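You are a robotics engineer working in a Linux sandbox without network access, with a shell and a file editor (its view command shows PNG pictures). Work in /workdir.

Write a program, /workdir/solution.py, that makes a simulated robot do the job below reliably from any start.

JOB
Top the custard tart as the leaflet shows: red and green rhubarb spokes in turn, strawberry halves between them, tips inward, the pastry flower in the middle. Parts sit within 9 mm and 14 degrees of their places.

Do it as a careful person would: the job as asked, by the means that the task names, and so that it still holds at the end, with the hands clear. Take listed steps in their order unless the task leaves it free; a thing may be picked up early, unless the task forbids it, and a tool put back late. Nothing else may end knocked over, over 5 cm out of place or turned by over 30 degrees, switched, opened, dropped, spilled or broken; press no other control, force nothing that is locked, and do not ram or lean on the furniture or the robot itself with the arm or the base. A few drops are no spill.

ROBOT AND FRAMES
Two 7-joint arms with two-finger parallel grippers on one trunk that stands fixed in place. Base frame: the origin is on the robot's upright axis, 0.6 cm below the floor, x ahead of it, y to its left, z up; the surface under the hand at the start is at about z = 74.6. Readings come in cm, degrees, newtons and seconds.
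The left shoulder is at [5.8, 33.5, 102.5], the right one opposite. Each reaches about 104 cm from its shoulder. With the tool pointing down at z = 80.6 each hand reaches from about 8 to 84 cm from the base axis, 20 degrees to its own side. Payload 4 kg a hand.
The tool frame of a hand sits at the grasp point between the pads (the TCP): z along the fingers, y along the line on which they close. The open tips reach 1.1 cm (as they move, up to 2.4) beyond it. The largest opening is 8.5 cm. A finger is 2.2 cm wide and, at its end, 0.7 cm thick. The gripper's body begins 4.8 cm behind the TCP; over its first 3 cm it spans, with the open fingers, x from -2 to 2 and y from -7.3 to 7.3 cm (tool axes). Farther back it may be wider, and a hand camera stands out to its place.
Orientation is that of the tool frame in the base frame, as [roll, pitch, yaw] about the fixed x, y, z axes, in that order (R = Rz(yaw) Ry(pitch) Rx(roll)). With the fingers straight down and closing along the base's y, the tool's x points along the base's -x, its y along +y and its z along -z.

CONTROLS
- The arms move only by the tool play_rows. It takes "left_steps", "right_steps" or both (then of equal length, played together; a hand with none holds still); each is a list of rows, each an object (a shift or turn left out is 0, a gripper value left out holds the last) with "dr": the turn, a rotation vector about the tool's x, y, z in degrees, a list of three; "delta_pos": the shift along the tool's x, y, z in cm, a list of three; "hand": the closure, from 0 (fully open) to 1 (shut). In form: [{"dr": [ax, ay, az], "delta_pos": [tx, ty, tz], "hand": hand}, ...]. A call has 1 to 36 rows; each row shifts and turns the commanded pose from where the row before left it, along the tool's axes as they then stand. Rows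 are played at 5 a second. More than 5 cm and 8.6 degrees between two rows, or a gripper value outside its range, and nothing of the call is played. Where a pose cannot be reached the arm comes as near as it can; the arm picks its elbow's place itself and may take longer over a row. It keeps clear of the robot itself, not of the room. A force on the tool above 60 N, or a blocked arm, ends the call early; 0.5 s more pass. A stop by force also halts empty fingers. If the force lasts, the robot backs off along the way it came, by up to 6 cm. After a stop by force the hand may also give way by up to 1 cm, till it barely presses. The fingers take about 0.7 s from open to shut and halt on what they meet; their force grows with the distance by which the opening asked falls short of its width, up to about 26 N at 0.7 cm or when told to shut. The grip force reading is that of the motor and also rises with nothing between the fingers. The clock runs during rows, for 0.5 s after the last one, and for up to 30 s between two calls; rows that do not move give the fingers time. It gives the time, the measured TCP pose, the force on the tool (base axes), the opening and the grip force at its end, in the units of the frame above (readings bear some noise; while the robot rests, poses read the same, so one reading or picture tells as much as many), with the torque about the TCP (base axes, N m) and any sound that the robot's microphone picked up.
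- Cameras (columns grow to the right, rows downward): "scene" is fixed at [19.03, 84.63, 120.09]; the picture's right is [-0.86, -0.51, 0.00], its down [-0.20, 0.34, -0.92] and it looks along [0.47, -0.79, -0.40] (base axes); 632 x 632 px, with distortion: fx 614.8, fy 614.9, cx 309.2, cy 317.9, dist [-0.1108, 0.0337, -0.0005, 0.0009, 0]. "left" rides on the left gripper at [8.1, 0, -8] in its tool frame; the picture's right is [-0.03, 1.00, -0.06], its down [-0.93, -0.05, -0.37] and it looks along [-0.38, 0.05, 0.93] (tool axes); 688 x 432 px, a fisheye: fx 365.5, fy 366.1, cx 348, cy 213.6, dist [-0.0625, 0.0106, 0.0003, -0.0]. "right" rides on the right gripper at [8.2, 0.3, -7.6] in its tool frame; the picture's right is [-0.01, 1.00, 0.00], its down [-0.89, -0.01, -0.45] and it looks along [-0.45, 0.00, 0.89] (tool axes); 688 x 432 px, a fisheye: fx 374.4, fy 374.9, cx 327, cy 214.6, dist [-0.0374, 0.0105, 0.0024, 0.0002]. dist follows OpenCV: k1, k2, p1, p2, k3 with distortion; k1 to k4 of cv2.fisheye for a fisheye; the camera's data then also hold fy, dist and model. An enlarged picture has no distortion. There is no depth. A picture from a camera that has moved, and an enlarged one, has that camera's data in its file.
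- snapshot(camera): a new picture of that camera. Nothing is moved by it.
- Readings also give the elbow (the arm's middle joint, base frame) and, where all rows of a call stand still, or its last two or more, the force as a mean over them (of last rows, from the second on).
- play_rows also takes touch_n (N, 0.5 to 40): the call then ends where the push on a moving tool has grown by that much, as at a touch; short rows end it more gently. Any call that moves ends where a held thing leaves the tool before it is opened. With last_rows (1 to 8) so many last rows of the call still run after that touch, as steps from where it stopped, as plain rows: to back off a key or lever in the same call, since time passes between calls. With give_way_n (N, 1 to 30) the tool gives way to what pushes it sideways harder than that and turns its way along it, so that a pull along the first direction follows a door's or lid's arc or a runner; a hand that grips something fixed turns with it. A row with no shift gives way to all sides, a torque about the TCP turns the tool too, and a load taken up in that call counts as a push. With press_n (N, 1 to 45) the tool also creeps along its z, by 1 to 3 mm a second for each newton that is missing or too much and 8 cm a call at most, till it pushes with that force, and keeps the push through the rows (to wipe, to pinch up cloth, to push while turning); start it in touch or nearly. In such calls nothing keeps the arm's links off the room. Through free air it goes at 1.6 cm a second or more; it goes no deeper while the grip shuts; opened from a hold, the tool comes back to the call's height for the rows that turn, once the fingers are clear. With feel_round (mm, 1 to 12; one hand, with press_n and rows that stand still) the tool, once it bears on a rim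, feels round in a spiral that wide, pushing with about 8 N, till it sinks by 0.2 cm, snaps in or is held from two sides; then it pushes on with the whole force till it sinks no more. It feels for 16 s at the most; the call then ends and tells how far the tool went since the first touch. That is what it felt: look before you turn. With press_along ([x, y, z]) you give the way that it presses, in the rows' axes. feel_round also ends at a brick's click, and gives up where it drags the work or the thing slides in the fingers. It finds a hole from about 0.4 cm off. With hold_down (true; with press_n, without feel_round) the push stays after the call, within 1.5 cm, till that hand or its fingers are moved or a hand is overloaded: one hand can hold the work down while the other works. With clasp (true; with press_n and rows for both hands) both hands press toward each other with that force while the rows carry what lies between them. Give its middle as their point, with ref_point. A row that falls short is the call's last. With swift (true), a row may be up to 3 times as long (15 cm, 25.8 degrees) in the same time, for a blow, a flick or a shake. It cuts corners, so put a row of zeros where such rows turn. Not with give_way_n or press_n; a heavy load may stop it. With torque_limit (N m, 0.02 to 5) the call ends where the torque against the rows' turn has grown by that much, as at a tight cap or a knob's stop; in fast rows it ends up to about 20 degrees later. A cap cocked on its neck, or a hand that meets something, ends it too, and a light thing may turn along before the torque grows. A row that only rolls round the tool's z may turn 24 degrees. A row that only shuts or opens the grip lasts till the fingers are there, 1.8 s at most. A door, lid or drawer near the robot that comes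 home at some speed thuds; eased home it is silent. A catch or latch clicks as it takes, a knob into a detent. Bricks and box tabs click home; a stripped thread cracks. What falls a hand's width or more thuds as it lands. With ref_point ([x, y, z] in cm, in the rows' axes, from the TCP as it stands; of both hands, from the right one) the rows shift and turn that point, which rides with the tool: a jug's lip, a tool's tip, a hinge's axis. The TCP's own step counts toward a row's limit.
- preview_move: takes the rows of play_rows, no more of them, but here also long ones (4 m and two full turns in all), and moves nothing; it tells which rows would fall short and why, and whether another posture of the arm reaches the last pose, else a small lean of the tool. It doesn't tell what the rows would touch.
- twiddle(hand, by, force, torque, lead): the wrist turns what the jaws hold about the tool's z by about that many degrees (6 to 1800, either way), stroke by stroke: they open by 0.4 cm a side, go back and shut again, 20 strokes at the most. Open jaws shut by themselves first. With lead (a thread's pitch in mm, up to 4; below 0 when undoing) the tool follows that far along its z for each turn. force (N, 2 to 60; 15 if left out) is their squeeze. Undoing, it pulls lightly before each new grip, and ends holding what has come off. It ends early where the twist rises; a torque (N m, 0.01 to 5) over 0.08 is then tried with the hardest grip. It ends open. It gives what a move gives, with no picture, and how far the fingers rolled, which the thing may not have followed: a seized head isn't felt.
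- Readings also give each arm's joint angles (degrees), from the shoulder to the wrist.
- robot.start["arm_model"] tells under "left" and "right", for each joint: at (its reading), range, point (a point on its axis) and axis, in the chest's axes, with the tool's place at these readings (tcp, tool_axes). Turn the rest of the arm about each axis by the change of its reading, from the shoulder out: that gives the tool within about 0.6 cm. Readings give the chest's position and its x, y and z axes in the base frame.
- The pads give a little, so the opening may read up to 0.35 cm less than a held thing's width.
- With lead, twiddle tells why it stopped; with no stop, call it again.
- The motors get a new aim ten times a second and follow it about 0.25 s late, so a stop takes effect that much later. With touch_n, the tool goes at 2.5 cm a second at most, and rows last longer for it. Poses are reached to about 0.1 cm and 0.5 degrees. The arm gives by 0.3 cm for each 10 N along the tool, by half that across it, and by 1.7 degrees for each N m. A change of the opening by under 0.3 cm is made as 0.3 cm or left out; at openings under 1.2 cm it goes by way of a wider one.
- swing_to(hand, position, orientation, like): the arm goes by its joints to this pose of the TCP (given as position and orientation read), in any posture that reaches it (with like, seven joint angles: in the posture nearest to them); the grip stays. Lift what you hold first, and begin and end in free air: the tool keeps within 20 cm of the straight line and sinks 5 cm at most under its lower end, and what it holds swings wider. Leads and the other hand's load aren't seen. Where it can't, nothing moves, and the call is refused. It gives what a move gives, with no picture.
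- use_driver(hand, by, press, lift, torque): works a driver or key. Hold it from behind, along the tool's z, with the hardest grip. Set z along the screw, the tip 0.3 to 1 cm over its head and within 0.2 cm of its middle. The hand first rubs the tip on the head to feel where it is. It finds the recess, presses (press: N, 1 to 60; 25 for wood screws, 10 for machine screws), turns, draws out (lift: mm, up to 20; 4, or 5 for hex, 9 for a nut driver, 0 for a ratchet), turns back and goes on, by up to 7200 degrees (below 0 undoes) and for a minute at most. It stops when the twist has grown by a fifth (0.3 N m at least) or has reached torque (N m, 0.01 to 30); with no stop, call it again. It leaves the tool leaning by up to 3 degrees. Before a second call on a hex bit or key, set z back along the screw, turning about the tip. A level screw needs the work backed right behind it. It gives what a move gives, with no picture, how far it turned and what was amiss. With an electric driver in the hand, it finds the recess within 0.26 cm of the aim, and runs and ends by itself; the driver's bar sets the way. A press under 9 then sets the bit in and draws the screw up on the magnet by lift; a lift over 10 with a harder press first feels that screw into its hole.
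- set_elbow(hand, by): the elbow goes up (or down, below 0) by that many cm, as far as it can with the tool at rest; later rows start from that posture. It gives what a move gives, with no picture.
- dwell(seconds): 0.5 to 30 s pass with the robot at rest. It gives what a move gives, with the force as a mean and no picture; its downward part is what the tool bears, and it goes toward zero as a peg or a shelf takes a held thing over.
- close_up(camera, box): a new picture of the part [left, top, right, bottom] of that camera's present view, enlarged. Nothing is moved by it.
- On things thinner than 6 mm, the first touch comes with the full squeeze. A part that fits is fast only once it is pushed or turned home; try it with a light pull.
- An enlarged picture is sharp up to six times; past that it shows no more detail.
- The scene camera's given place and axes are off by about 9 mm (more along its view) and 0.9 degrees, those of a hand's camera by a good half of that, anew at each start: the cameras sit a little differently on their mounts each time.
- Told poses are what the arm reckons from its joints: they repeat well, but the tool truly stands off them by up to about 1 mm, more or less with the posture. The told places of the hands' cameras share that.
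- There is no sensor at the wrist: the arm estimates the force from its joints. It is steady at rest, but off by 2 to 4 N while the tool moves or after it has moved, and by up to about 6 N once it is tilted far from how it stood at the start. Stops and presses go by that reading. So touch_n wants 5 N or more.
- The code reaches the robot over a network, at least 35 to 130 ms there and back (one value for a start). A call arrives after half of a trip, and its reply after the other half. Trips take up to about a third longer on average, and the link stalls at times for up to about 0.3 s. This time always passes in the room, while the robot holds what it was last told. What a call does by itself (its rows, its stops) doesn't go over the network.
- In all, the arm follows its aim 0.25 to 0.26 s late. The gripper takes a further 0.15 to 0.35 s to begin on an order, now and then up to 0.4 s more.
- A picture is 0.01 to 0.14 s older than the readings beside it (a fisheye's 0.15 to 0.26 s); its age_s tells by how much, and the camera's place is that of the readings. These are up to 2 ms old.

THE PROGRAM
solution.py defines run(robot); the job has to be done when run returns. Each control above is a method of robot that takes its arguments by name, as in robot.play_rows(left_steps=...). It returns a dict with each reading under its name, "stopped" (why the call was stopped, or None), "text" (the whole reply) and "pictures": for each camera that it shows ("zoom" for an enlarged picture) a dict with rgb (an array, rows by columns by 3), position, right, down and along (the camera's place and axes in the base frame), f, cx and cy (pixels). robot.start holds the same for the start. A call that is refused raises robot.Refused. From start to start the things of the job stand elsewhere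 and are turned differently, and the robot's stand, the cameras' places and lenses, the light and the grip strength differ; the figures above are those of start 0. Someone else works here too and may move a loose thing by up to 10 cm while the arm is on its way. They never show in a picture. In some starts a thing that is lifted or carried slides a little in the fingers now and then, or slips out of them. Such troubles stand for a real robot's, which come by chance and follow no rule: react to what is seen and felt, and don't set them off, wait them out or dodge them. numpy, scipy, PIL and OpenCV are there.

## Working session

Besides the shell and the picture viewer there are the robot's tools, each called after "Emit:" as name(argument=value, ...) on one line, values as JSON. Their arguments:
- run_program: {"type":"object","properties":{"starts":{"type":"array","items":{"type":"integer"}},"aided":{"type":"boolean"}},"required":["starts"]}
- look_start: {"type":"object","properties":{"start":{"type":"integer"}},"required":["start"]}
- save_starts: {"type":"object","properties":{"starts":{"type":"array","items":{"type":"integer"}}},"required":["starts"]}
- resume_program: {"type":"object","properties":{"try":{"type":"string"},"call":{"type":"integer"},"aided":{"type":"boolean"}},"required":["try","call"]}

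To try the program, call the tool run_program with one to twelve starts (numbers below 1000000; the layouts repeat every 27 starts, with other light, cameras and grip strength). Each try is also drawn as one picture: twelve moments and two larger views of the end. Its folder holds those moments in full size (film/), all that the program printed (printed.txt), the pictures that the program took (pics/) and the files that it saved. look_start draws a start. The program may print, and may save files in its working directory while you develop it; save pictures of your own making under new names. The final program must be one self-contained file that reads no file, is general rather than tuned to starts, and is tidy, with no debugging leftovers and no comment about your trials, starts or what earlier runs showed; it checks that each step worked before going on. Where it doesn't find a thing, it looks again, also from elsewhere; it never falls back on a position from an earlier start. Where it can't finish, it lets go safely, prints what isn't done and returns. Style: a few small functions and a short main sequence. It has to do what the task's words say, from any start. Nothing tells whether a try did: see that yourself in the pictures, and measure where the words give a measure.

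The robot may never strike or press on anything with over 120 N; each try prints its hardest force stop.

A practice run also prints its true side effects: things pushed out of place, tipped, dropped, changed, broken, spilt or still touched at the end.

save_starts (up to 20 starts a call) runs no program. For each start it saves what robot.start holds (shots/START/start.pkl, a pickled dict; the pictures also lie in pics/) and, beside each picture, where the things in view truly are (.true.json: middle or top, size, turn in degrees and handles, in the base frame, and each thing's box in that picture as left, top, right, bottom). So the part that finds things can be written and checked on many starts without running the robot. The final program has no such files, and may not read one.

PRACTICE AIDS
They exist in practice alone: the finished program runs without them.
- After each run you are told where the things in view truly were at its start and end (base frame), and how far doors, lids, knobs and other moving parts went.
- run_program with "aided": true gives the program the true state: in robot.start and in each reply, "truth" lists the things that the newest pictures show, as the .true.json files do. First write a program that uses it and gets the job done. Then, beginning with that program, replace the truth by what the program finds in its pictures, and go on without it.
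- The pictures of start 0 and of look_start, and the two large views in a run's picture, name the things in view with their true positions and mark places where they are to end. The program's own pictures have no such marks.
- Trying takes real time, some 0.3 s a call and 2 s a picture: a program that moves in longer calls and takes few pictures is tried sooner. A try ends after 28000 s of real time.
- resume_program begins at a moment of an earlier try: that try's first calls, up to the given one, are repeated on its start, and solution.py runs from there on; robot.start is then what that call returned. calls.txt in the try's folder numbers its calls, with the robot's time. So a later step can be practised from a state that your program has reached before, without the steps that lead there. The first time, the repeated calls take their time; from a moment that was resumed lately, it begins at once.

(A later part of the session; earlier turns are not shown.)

```bash
cd /workdir; ls dev runs; cat dev/mk.sh; cat dev/p1.py
```

```text
dev:
base.py
col.py
col2.py
ed.py
lv.py
m1.png
m2.png
m3.png
mk.sh
mont.py
mounts.pkl
o.png
p1.py
p1_old.py
p2.py
p2_old.py
p3.py
plan.py
room.py
rs.py
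scenes.pkl
sol.py
sol_009.py
t1.py
t10.py
t11.py
t12.py
t13.py
t14.py
t15.py
t2.py
t3.py
t4.py
t5.py
t6.py
t7.py
t8.py
t9.py
x0.py
x1.py
x2.py
xx.py

runs:
003_start0
004_start0
005_start0
006_start1
006_start10
006_start13
006_start2
006_start22
006_start23
006_start24
006_start26
006_start3
006_start4
006_start7
006_start9
007_start0
008_start0
008_start13
008_start2
008_start22
008_start26
008_start4
009_start10
009_start2
009_start22
009_start23
009_start24
009_start26
009_start3
009_start4
010_start22
011_start22
012_start22
013_start24
014_start3
015_start3
016_start3
017_start3
018_start29
018_start30
018_start31
018_start50
018_start51
018_start53
019_start27
019_start34
019_start38
019_start44
019_start47
019_start52
020_start52
021_start52
022_start52
023_start52
cd /workdir; cat dev/p1.py dev/p2.py > dev/sol.py
if [ "$1" = final ]; then cp dev/sol.py solution.py; else cat dev/sol.py dev/p3.py $1 > solution.py; fi
python -c "import ast;ast.parse(open('solution.py').read())"
"""Top the custard tart as the leaflet shows: flower, red spokes, green spokes, strawberries.

Lengths are in cm and angles in degrees. A pose is a 4 x 4 matrix in the base frame. A part's
own frame lies in the middle of its flat underside, with x along it (toward a berry's tip).
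"""
import copy
import itertools
import math
from collections import Counter, namedtuple
from dataclasses import dataclass, field

import cv2
import numpy as np
from scipy import ndimage
from scipy.optimize import least_squares, linear_sum_assignment, minimize
from scipy.spatial import ConvexHull, cKDTree
from scipy.spatial.transform import Rotation

# The leaflet's plan and the sizes of the things; heights count from the table top.
SPOKE_RADIUS, BERRY_RADIUS = 6.4, 8.15
RIM_OUTER, RIM_INNER, FLUTES, FLUTE_DEPTH = 11.28, 10.38, 40, 0.12
BOARD_TOP, CUSTARD_TOP, RIM_TOP = 0.8, 2.0, 2.7
BOARD_SIZE = np.array([25, 20])
LEAFLET_WIDTH, LEAFLET_BACK, LEAFLET_HEIGHT = 40.6, 15.0, 26.8
FLOWER, RED, GREEN, BERRY = "pastry flower", "red rhubarb", "green rhubarb", "strawberry half"
SHIFT_ALLOWED, TURN_ALLOWED = 0.55, 10               # the job's tolerances, less what the cameras may err
FULL_GAP = 8.5


# ---------------------------------------------------------------- geometry

def pose(position=(0, 0, 0), yaw=0.0, pitch=0.0, roll=0.0):
    """A pose, or a stack of poses where the angles are arrays."""
    angles = np.stack(np.broadcast_arrays(roll, pitch, yaw), -1)
    matrix = np.tile(np.eye(4), (*angles.shape[:-1], 1, 1))
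    matrix[..., :3, :3] = Rotation.from_euler("xyz", angles, degrees=True).as_matrix()
    matrix[..., :3, 3] = position
    return matrix


def nudge(vector):
    """The pose given by a shift and a rotation vector in radians."""
    matrix = np.eye(4)
    matrix[:3, :3] = cv2.Rodrigues(np.array(vector[3:], float))[0]
    matrix[:3, 3] = vector[:3]
    return matrix


def moved(frame, points):
    """Points given in a frame, or in each frame of a stack, as they lie in the base frame."""
    points = np.asarray(points)
    origin = frame[..., None, :3, 3] if frame.ndim == 3 and points.ndim == 2 else frame[..., :3, 3]
    return (frame[..., :3, :3] @ points if points.ndim == 1 else points @ frame[..., :3, :3].swapaxes(-1, -2)) + origin


def yaw_of(frame):
    return math.degrees(math.atan2(frame[1, 0], frame[0, 0]))


def tilt_of(frame):
    return math.degrees(math.acos(np.clip(frame[2, 2], -1, 1)))


def wrap(angle, period=360):
    return (angle + period / 2) % period - period / 2


def apart(a, b):
    """The distance as seen from above."""
    return np.linalg.norm(np.asarray(a)[..., :2] - np.asarray(b)[..., :2], axis=-1)


def ring(radius, height, count):
    angle = np.arange(count) * 2 * np.pi / count
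    return np.stack([radius * np.cos(angle), radius * np.sin(angle), np.full(count, height)], -1)


def grid(low, high, height, step):
    x, y = np.mgrid[low[0]:high[0]:step, low[1]:high[1]:step]
    return np.stack([x, y, np.full(x.shape, height)], -1)


# ---------------------------------------------------------------- shapes of the parts

class Shape:
    """A part's body, and points along the edges of its convex, coloured portion."""

    def __init__(self, colour, symmetry, corners, body=None, toppled=()):
        self.colour, self.symmetry = colour, symmetry
        hull = ConvexHull(corners)
        points, normals = [], []
        for face, (triangle, neighbours) in enumerate(zip(hull.simplices, hull.neighbors)):
            for corner, other in enumerate(neighbours):
                pair = hull.equations[[face, other], :3]
                if face < other and pair[0] @ pair[1] < 0.99999:
                    a, b = corners[np.delete(triangle, corner)]
                    count = math.ceil(np.linalg.norm(a - b) / 0.25)
                    points += [a + (b - a) * (i + 0.5) / count for i in range(count)]
                    normals += [pair] * count
        self.points, self.normals = np.array(points), np.array(normals)
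        self.skin = abs(self.normals[..., 0]) < 0.999          # cut ends are pale
        self.body = self.points if body is None else body
        self.faces = ConvexHull(self.body).equations
        self.middle = (self.body.min(0) + self.body.max(0)) / 2
        turns = [pose(pitch=pitch, roll=roll) @ pose(-self.middle) for pitch, roll in ((0, 0), *toppled)]
        self.rests = [pose([0, 0, -moved(turn, self.body)[:, 2].min()]) @ turn for turn in turns]


def loft(profile, section):
    return np.array([(x, scale * y, scale * z) for x, scale in profile for y, z in section])


def make_shapes():
    arch = np.linspace(0, np.pi, 11)
    berry = loft([(1.6, 0), (1.55, 0.26), (1.43, 0.48), (1.1, 0.82), (0.7, 1.09), (0.3, 1.26),
                  (-0.1, 1.36), (-0.5, 1.4), (-0.9, 1.36), (-1.3, 1.25), (-1.6, 1.03)],
                 list(zip(np.cos(arch), 1.06 * np.sin(arch))))
    side = [(0.9, 0), (0.9, 0.55), (0.8, 0.98), (0.58, 1.25), (0.22, 1.4)]
    stick = loft([(-2.9, 1), (2.9, 1)], side + [(-y, z) for y, z in side])
    jam = np.vstack([ring(0.83, 0.92, 20), ring(0.7, 1.1, 20), ring(0.3, 1.2, 20)])
    pastry = np.vstack([ring(r, z, 40) for r, z in ((2.35, 0), (2.35, 0.9), (1.6, 1), (0.7, 1.2))])
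    rolled = [(0, 97), (0, -97), (0, 180)]
    return {FLOWER: Shape("red", 45, jam, pastry),
            RED: Shape("red", 180, stick, toppled=rolled),
            GREEN: Shape("green", 180, stick, toppled=rolled),
            BERRY: Shape("red", 360, berry, toppled=[(-89.9, 0), (0, 180)])}


SHAPES = make_shapes()


@dataclass(eq=False)
class Part:
    kind: str
    pose: np.ndarray

    @property
    def shape(self):
        return SHAPES[self.kind]

    @property
    def middle(self):
        return moved(self.pose, self.shape.middle)

    @property
    def body(self):
        return moved(self.pose, self.shape.body)


def tip_reach(gap):
    """How far the fingertips stand out beyond the TCP."""
    return float(np.interp(gap, [1.8, 2.8, 4, 6, 7.3, FULL_GAP], [2.43, 2.38, 2.27, 1.92, 1.58, 1.1]))


# ---------------------------------------------------------------- pictures

def surroundings(score):
    """The level that a colour score has on the large surfaces near each pixel."""
    small = ndimage.maximum_filter(ndimage.median_filter(score[4::8, 4::8], 25), 5)
    return cv2.resize(small, score.shape[::-1])


def edge_distance(chroma, seeds):
    """Grow sure pixels to the colour edge; give each pixel's signed distance from that edge."""
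    seeds = ndimage.binary_opening(seeds, np.ones((3, 3)))
    near = ndimage.binary_fill_holes(ndimage.binary_dilation(seeds, iterations=7))
    nearest = ndimage.distance_transform_edt(near, return_distances=False, return_indices=True)
    behind = cv2.blur(chroma, (3, 3))[tuple(nearest)]
    weight = seeds.astype(np.float32)
    own = cv2.blur(chroma * weight[..., None], (21, 21)) / (cv2.blur(weight, (21, 21))[..., None] + 1e-6)
    contrast = np.linalg.norm(own - behind, axis=-1) + 1e-6
    mask = near & (((chroma - behind) * (own - behind)).sum(-1) / contrast > np.clip(0.27 * contrast, 0.09, 0.24))
    mask = cv2.morphologyEx(mask.astype(np.uint8), cv2.MORPH_CLOSE, np.ones((3, 3)))
    mask = ndimage.binary_opening(ndimage.binary_fill_holes(mask), np.ones((3, 3))).astype(np.uint8)
    inside, outside = (cv2.distanceTransform(m, cv2.DIST_L2, 5) for m in (mask, 1 - mask))
    return cv2.GaussianBlur(np.where(mask, 0.5 - inside, np.minimum(outside, 200) - 0.5), (0, 0), 0.8)


class View:
    """A picture of a hand's camera, with the maps that the searches work on."""

    def __init__(self, picture, tool, gap, mount):
        self.picture, self.tool = picture, tool
        self.told = np.eye(4)
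        self.told[:3] = np.array([picture[key] for key in ("right", "down", "along", "position")]).T
        self.set_mount(mount)
        self.log = np.log(cv2.GaussianBlur(picture["rgb"].astype(np.float32), (0, 0), 0.8) + 3)
        chroma = self.log[..., [0, 2]] - self.log[..., 1:2]
        red, blue = chroma[..., 0], chroma[..., 1]
        redness, greenness = red + 0.5 * blue, -red - 0.35 * blue
        seeds = {"red": redness > np.maximum(surroundings(redness) + 0.3, 0.58),
                 "green": (greenness > np.maximum(surroundings(greenness), -0.03) + 0.16)
                 & (blue < -0.25) & (red < 0.09)}
        self.edges = {colour: edge_distance(chroma, mask) for colour, mask in seeds.items()}
        self.free = self.free_of_fingers(gap)
        self.greyness = np.maximum(np.percentile((red - blue)[self.free > 0], 75) - (red - blue), 0)

    def set_mount(self, mount):
        """Correct the camera's told pose by the error of its mount."""
        self.camera = self.told @ mount
        self.eye = self.camera[:3, 3]

    def free_of_fingers(self, gap):
        free = np.zeros(self.log.shape[:2], np.uint8)
        free[3:-3, 3:-3] = 1
        levels = [(1.3, -0.12, 1.0, tip_reach(gap) + 0.2), (1.4, -0.12, 1.9, tip_reach(gap) - 3.5),
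                  (2.2, -0.3, 4.5, tip_reach(gap) - 4.6), (2.2, -2.5, 6.0, tip_reach(gap) - 7.5)]
        for side, pair in itertools.product((1, -1), zip(levels, levels[1:])):
            corners = [(x, side * (gap / 2 + y), z) for half, inner, outer, z in pair
                       for x in (-half, half) for y in (inner, outer)]
            cv2.fillConvexPoly(free, cv2.convexHull(self.project(moved(self.tool, corners)).astype(np.int32)), 0)
        return free

    def project(self, points):
        local = (points - self.eye) @ self.camera[:3, :3]
        aside = np.hypot(local[..., 0], local[..., 1]) + 1e-9
        angle, lens = np.arctan2(aside, local[..., 2]), self.picture
< truncated lines 346-452 >
...sfit(pair[1], views) + 0.015))[1]
    if part.kind == FLOWER:
        part.pose = part.pose @ pose(yaw=wrap(petal_yaw(part, views) - yaw_of(part.pose), 45))
    return part


def overlap(a, b):
    """Whether two parts would have to be inside each other."""
    return any((moved(np.linalg.inv(p.pose), q.body) @ p.shape.faces[:, :3].T + p.shape.faces[:, 3]).max(1).min() < -0.45
               for p, q in ((a, b), (b, a))) if apart(a.middle, b.middle) < 6 else False


# ---------------------------------------------------------------- finding the tart, the leaflet and the boards

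WORK_AREA = (36, -54), (94, 62)
CLEAR_RIM = 0.28


def edge_map(view, area):
    """The strength of colour edges on a level grid, as a function of their direction."""
    colours = view.sample(view.log, area)
    along_x, along_y = (ndimage.gaussian_filter(colours, (1, 1, 0), order=o) for o in ((1, 0, 0), (0, 1, 0)))
    tensor = np.stack([(a * b).sum(-1) for a, b in ((along_x, along_x), (along_x, along_y), (along_y, along_y))])
    return tensor * view.sees(area)


def rough_tart(views, height, step=0.2):
    """The middle of the best circle of the rim's size."""
    area = grid(*WORK_AREA, height, step)
    x, y = np.mgrid[-60:61, -60:61] * step
    radius = np.hypot(x, y) + 1e-6
    band = ((radius > RIM_INNER - 0.3) & (radius < RIM_OUTER + 0.3)) / radius ** 2
    score = 0
    for view in views:
        xx, xy, yy = edge_map(view, area)
        strength = xx + yy + 0.06 ** 2
        score += cv2.filter2D((xx - yy) / strength, -1, band * (x * x - y * y), borderType=cv2.BORDER_CONSTANT)
        score += cv2.filter2D(2 * xy / strength, -1, band * 2 * x * y, borderType=cv2.BORDER_CONSTANT)
    return area[np.unravel_index(score.argmax(), score.shape)]


def fit_rim(views, middle):
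    """Match both edges of the fluted rim near a guess: its middle, a crest's direction, and how well it shows."""
    outward = ring(1, 0, 6 * FLUTES + 1)
    angle = np.arctan2(outward[:, 1], outward[:, 0])

    def mismatch(guess):
        wave = FLUTE_DEPTH * np.cos(FLUTES * (angle - guess[2] / RIM_OUTER))
        radii = np.add.outer(np.add.outer([RIM_INNER, RIM_OUTER], [-0.08, 0.08]), wave)
        darkening = []
        for view in views:
            points = radii[..., None] * outward + middle + [*guess[:2], RIM_TOP - CUSTARD_TOP]
            points[0, :, outward @ (view.eye - middle) < RIM_INNER, 2] = middle[2]      # the wall's foot shows
            brightness = view.sample(view.log[..., 1], points)
            darkening += list((brightness[:, 0] - brightness[:, 1])[view.sees(points[:, 0])])
        return -np.tanh(np.array(darkening) / 0.15).sum() / max(len(darkening), 4 * FLUTES)

    shifts = np.arange(-1.2, 1.3, 0.3)
    start = np.array(min(itertools.product(shifts, shifts, (0, 0.6, 1.2)), key=mismatch))
    best = minimize(mismatch, start, method="Nelder-Mead",
                    options=dict(initial_simplex=start + 0.15 * np.eye(4, 3, -1), xatol=0.01))
    return middle + [*best.x[:2], 0], math.degrees(best.x[2] / RIM_OUTER), -best.fun


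def greyness(views, area):
    """How much greyer than the table the views show each point of a grid."""
    seen = np.array([view.sees(area) for view in views])
    return (seen * [view.sample(view.greyness, area) for view in views]).sum(0) / np.maximum(seen.sum(0), 1)


def best_match(views, middle, low, high, yaws, score_of, step=0.2):
    """The pose at which a pattern of greyness scores best, between low and high from a middle."""
    corner = middle - 62
    whole, best = greyness(views, grid(corner, middle + 62, middle[2], step)), (-np.inf, None)
    for yaw in yaws:
        area = moved(pose(middle + [*np.add(low, high) / 2, 0], yaw), grid((-36, -36), (36, 36), 0, step))
        score = score_of(ndimage.map_coordinates(whole, np.moveaxis(area - corner, -1, 0)[:2] / step, order=1), step)
        score[~(((area - middle)[..., :2] > low) & ((area - middle)[..., :2] < high)).all(-1)] = -np.inf
        if score.max() > best[0]:
            best = score.max(), pose(area[np.unravel_index(score.argmax(), score.shape)], yaw)
    return best[1]


def rises(grey, axis):
    return np.tanh(ndimage.gaussian_filter1d(grey, 1.2, axis, order=1) / 0.08)


def find_leaflet(views, tart_foot):
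    """The middle of the leaflet's foot: a white edge of known length behind the tart."""
    def score(grey, step):
        edge, length = rises(grey, 0), round(LEAFLET_WIDTH / step)
        return 2 * ndimage.uniform_filter1d(edge, length, 1) - ndimage.uniform_filter1d(edge, length + 30, 1)

    return best_match(views, tart_foot, (9, -13), (32, 13), range(-20, 21), score)


def find_board(views, level, side):
    """The middle of the grey board on one side of the tart."""
    def score(grey, step):
        cells, total = (BOARD_SIZE / step).astype(int), 0
        for axis in (0, 1):
            edge = ndimage.uniform_filter1d(rises(grey, axis), cells[1 - axis], 1 - axis)
            total += np.roll(edge, cells[axis] // 2, axis) - np.roll(edge, -(cells[axis] // 2), axis)
        return total

    return best_match(views, level, (-16, 28 * side - 12), (16, 28 * side + 12), np.arange(-90, 90, 1.5), score)


# ---------------------------------------------------------------- a camera's mount

def patch_rays(view, height):
    """Lines of sight to the middles of the colour patches that are as large as a part."""
    mask = np.minimum(view.edges["red"], view.edges["green"]) < 0
    _, labels, stats, middles = cv2.connectedComponentsWithStats(mask.astype(np.uint8))
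    rays = view.rays(middles)
    rays /= np.linalg.norm(rays, axis=1, keepdims=True)
    steepness = np.maximum(-rays @ view.camera[2, :3], 0.1)
    size = stats[:, cv2.CC_STAT_AREA] * ((view.eye[2] - height) / steepness / view.picture["f"]) ** 2
    whole = ~np.isin(np.arange(len(rays)), labels[view.free == 0])
    return rays[whole & (size > 4) & (size < 14) & (steepness > 0.6)]


def rough_mount(views, height):
    """The mount error with which the views agree on where the colour patches lie."""
    sights = [patch_rays(view, height) for view in views]

    def disagreement(vector):
        spots = []
        for view, rays in zip(views, sights):
            camera = view.told @ nudge(vector)
            rays = rays @ camera[:3, :3].T
            spots.append((camera[:3, 3] + rays * (height - camera[2, 3]) / rays[:, 2:])[:, :2])
        gaps = np.vstack([(a[:, None] - b).reshape(-1, 2) for a, b in itertools.combinations(spots, 2)])
        return gaps

    vector, spread = np.zeros(6), np.array([0.5, 0.5, 0.5, 0.01, 0.01, 0.01])
    for limit in (2.5, 1.2, 0.7):
        same = np.linalg.norm(disagreement(vector), axis=1) < limit
        vector = least_squares(lambda v: np.append(disagreement(v)[same], 0.15 * v / spread), vector,
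                               x_scale=spread, loss="soft_l1", f_scale=0.15).x
    return nudge(vector)


def refine_mount(mount, views, parts):
    """Fit the mount error together with the places of parts that lie flat."""
    parts = [part for part in parts if tilt_of(part.pose) < 1 and part.kind != FLOWER]
    for _ in range(4):
        stiffness, pull = np.diag(np.array([0.5, 0.5, 0.5, 0.01, 0.01, 0.01]) ** -2), np.zeros(6)
        for part in parts:
            blocks = []
            for view in views:
                points, errors, slopes = outline_errors(part, view)
                axes = view.camera[:3, :3]
                blocks.append(np.column_stack([
                    slopes[:, :2], np.cross(points - part.middle, slopes)[:, 2], np.ones(len(points)),
                    slopes @ axes, np.cross(points - view.eye, slopes) @ axes, errors])
                    * robust_weights(errors, 0.1)[:, None])
            own, rest = np.hsplit(np.vstack(blocks), [4])
            rest = rest - own @ np.linalg.lstsq(own, rest, rcond=None)[0]
            stiffness += rest[:, :6].T @ rest[:, :6]
            pull += rest[:, :6].T @ rest[:, 6]
        mount = mount @ nudge(np.linalg.solve(stiffness, pull))
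        for view in views:
            view.set_mount(mount)
        parts = [fit(part, views, LEVEL, 3) for part in parts]
    return mount


# ---------------------------------------------------------------- what is known of the table

def places(tart):
    """The parts as they are to lie, in the order of the leaflet's steps."""
    def spread(kind, radius, angles):
        return [Part(kind, tart @ pose(yaw=angle) @ pose([radius, 0, 0], 180)) for angle in angles]

    return ([Part(FLOWER, tart)] + spread(RED, SPOKE_RADIUS, range(0, 360, 90))
            + spread(GREEN, SPOKE_RADIUS, range(45, 360, 90)) + spread(BERRY, BERRY_RADIUS, np.arange(22.5, 360, 45)))


def fills(part, place):
    return (part.kind == place.kind and apart(part.middle, place.middle) < SHIFT_ALLOWED and tilt_of(part.pose) < 12
            and abs(wrap(yaw_of(part.pose) - yaw_of(place.pose), part.shape.symmetry)) < TURN_ALLOWED)


@dataclass
class Scene:
    table: float
    tart: np.ndarray = None                             # on the custard's middle, x along a red spoke
    leaflet: np.ndarray = None
    boards: list = None
    parts: list = field(default_factory=list)
    failures: list = field(default_factory=list)        # tool poses at which a step went wrong
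    inspections: int = 0

    def on_tart(self, points):
        return apart(points, self.tart[:3, 3]) < RIM_OUTER

    def open_places(self):
        return [place for place in places(self.tart) if not any(fills(part, place) for part in self.parts)]

    def loose_parts(self):
        plan = places(self.tart)
        return [part for part in self.parts if not any(fills(part, place) for place in plan)]

    def lacks_parts(self):
        return bool(Counter(place.kind for place in places(self.tart)) - Counter(part.kind for part in self.parts))

    def behind_leaflet(self, points):
        local = moved(np.linalg.inv(self.leaflet), points)
        return (local[..., 0] > 0) & (abs(local[..., 1]) < LEAFLET_WIDTH / 2 + 0.3 * local[..., 0])

    def locate_tart(self, views):
        middle, crest, clarity = fit_rim(views, rough_tart(views, self.table + CUSTARD_TOP))
        if clarity > CLEAR_RIM:
            facing = 0 if self.tart is None else yaw_of(self.tart)
            self.tart = pose(middle, facing + wrap(crest - facing, 360 / FLUTES))
        return clarity > CLEAR_RIM

    def align_pattern(self):
        """Turn the pattern by whole flutes, if that suits the parts on the tart better."""
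        laid = [part for part in self.parts if self.on_tart(part.middle)]
        turns = sorted(wrap(np.arange(FLUTES) * 360 / FLUTES), key=abs)[:FLUTES // 4 + 1]
        self.tart = max(self.tart @ pose(yaw=turns),
                        key=lambda tart: sum(fills(part, place) for place in places(tart) for part in laid))

    def locate_fixtures(self, views):
        foot = self.tart[:3, 3] - [0, 0, CUSTARD_TOP]
        self.leaflet = find_leaflet(views, foot)
        self.boards = [find_board(views, foot + [0, 0, BOARD_TOP], side) for side in (1, -1)]

    def depth_on_board(self, spot):
        """How far a spot lies inside a board's edge; below zero outside it."""
        return max((BOARD_SIZE / 2 - abs(moved(np.linalg.inv(board), spot)[:2])).min() for board in self.boards)

    def levels_at(self, spot, doubt):
        """The heights of the surfaces on which a part may rest whose middle is within doubt of this spot."""
        if self.on_tart(spot):
            return [self.table + CUSTARD_TOP]
        depth = self.depth_on_board(spot)
        return [self.table + top for top, fits in ((0, depth < doubt - 0.7), (BOARD_TOP, depth > -doubt)) if fits]

    def explanations(self, colour, spots, views):
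        """Parts that may make a colour patch, lying flat, leaning or toppled, each with the odds against it."""
        level = np.mean(self.levels_at(spots[0], 2))
        guesses = [[Part(kind, pose([*spot[:2], level], yaw)) for spot in spots for yaw in range(0, shape.symmetry, 45)]
                   for kind, shape in SHAPES.items() if shape.colour == colour]
        leaning = min((fit(best_fit(parts, views), views) for parts in guesses), key=lambda part: misfit(part, views))
        shape, spot = leaning.shape, leaning.middle
        frames = [pose([*spot[:2], z], yaw_of(leaning.pose) + turn) for z in self.levels_at(spot, 0.5)
                  for turn in range(0, 360, 60 if leaning.kind == BERRY else 360)]
        steep = math.sin(math.radians(tilt_of(leaning.pose))) * np.ptp(shape.body[:, 0]) > 0.8 * BOARD_TOP
        return [(1.1 if steep and -3 < self.depth_on_board(spot) < 0.3 else 1.6, leaning)] + [
            (odds, best_fit([Part(leaning.kind, frame @ rest) for frame in frames for rest in rests], views))
            for odds, rests in ((1, shape.rests[:1]), (1.4, shape.rests[1:])) if rests]

    def confirm(self, part, views):
        """Correct a part's pose by new views, or forget the part if they do not show it so."""
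        self.parts.remove(part)
        views = [view.without(self.parts) for view in views]
        found = fit(part, views, LEVEL)
        if misfit(found, views) > POOR_FIT or apart(found.middle, part.middle) > 1:
            return False
        rivals = self.explanations(part.shape.colour, [found.middle], views) if misfit(found, views) > SURE_FIT else []
        if likeliest([(0.7, found), *rivals], views) is not found:
            return False
        part.pose = found.pose
        self.parts.append(part)
        return True

    def locate_parts(self, views, spot, reach=22):
        """Check the known parts around a spot, and add those that are new."""
        for part in [part for part in self.parts if apart(part.middle, spot) < reach - 2]:
            self.confirm(part, views)
        area = grid(spot - reach, spot + reach, self.table + BOARD_TOP + 0.5, 0.2)
        area[self.on_tart(area), 2] = self.table + CUSTARD_TOP + 0.8
        for colour in ("red", "green"):
            unexplained = [view.without(self.parts) for view in views]
            seen, share = vote(unexplained, area, lambda view: view.edges[colour] < 1)
            patches = (seen > 1) & (share > 0.7) & ~self.behind_leaflet(area) & (apart(area, spot) < reach)
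            while (depth := ndimage.distance_transform_edt(patches)).max() > 1.5:
                peak = area[np.unravel_index((ndimage.uniform_filter(depth, 3) * patches).argmax(), depth.shape)]
                spots = [peak, area[patches & (apart(area, peak) < 4)].mean(0)]
                patches &= apart(area, peak) > 1.2
                part = likeliest(self.explanations(colour, spots, unexplained), unexplained)
                if misfit(part, unexplained) < GOOD_FIT and not any(overlap(part, other) for other in self.parts):
                    self.parts.append(part)
                    unexplained = [view.without([part]) for view in unexplained]
                    patches[patches] = cKDTree(part.body[:, :2]).query(area[patches][:, :2])[0] > 0.6
```

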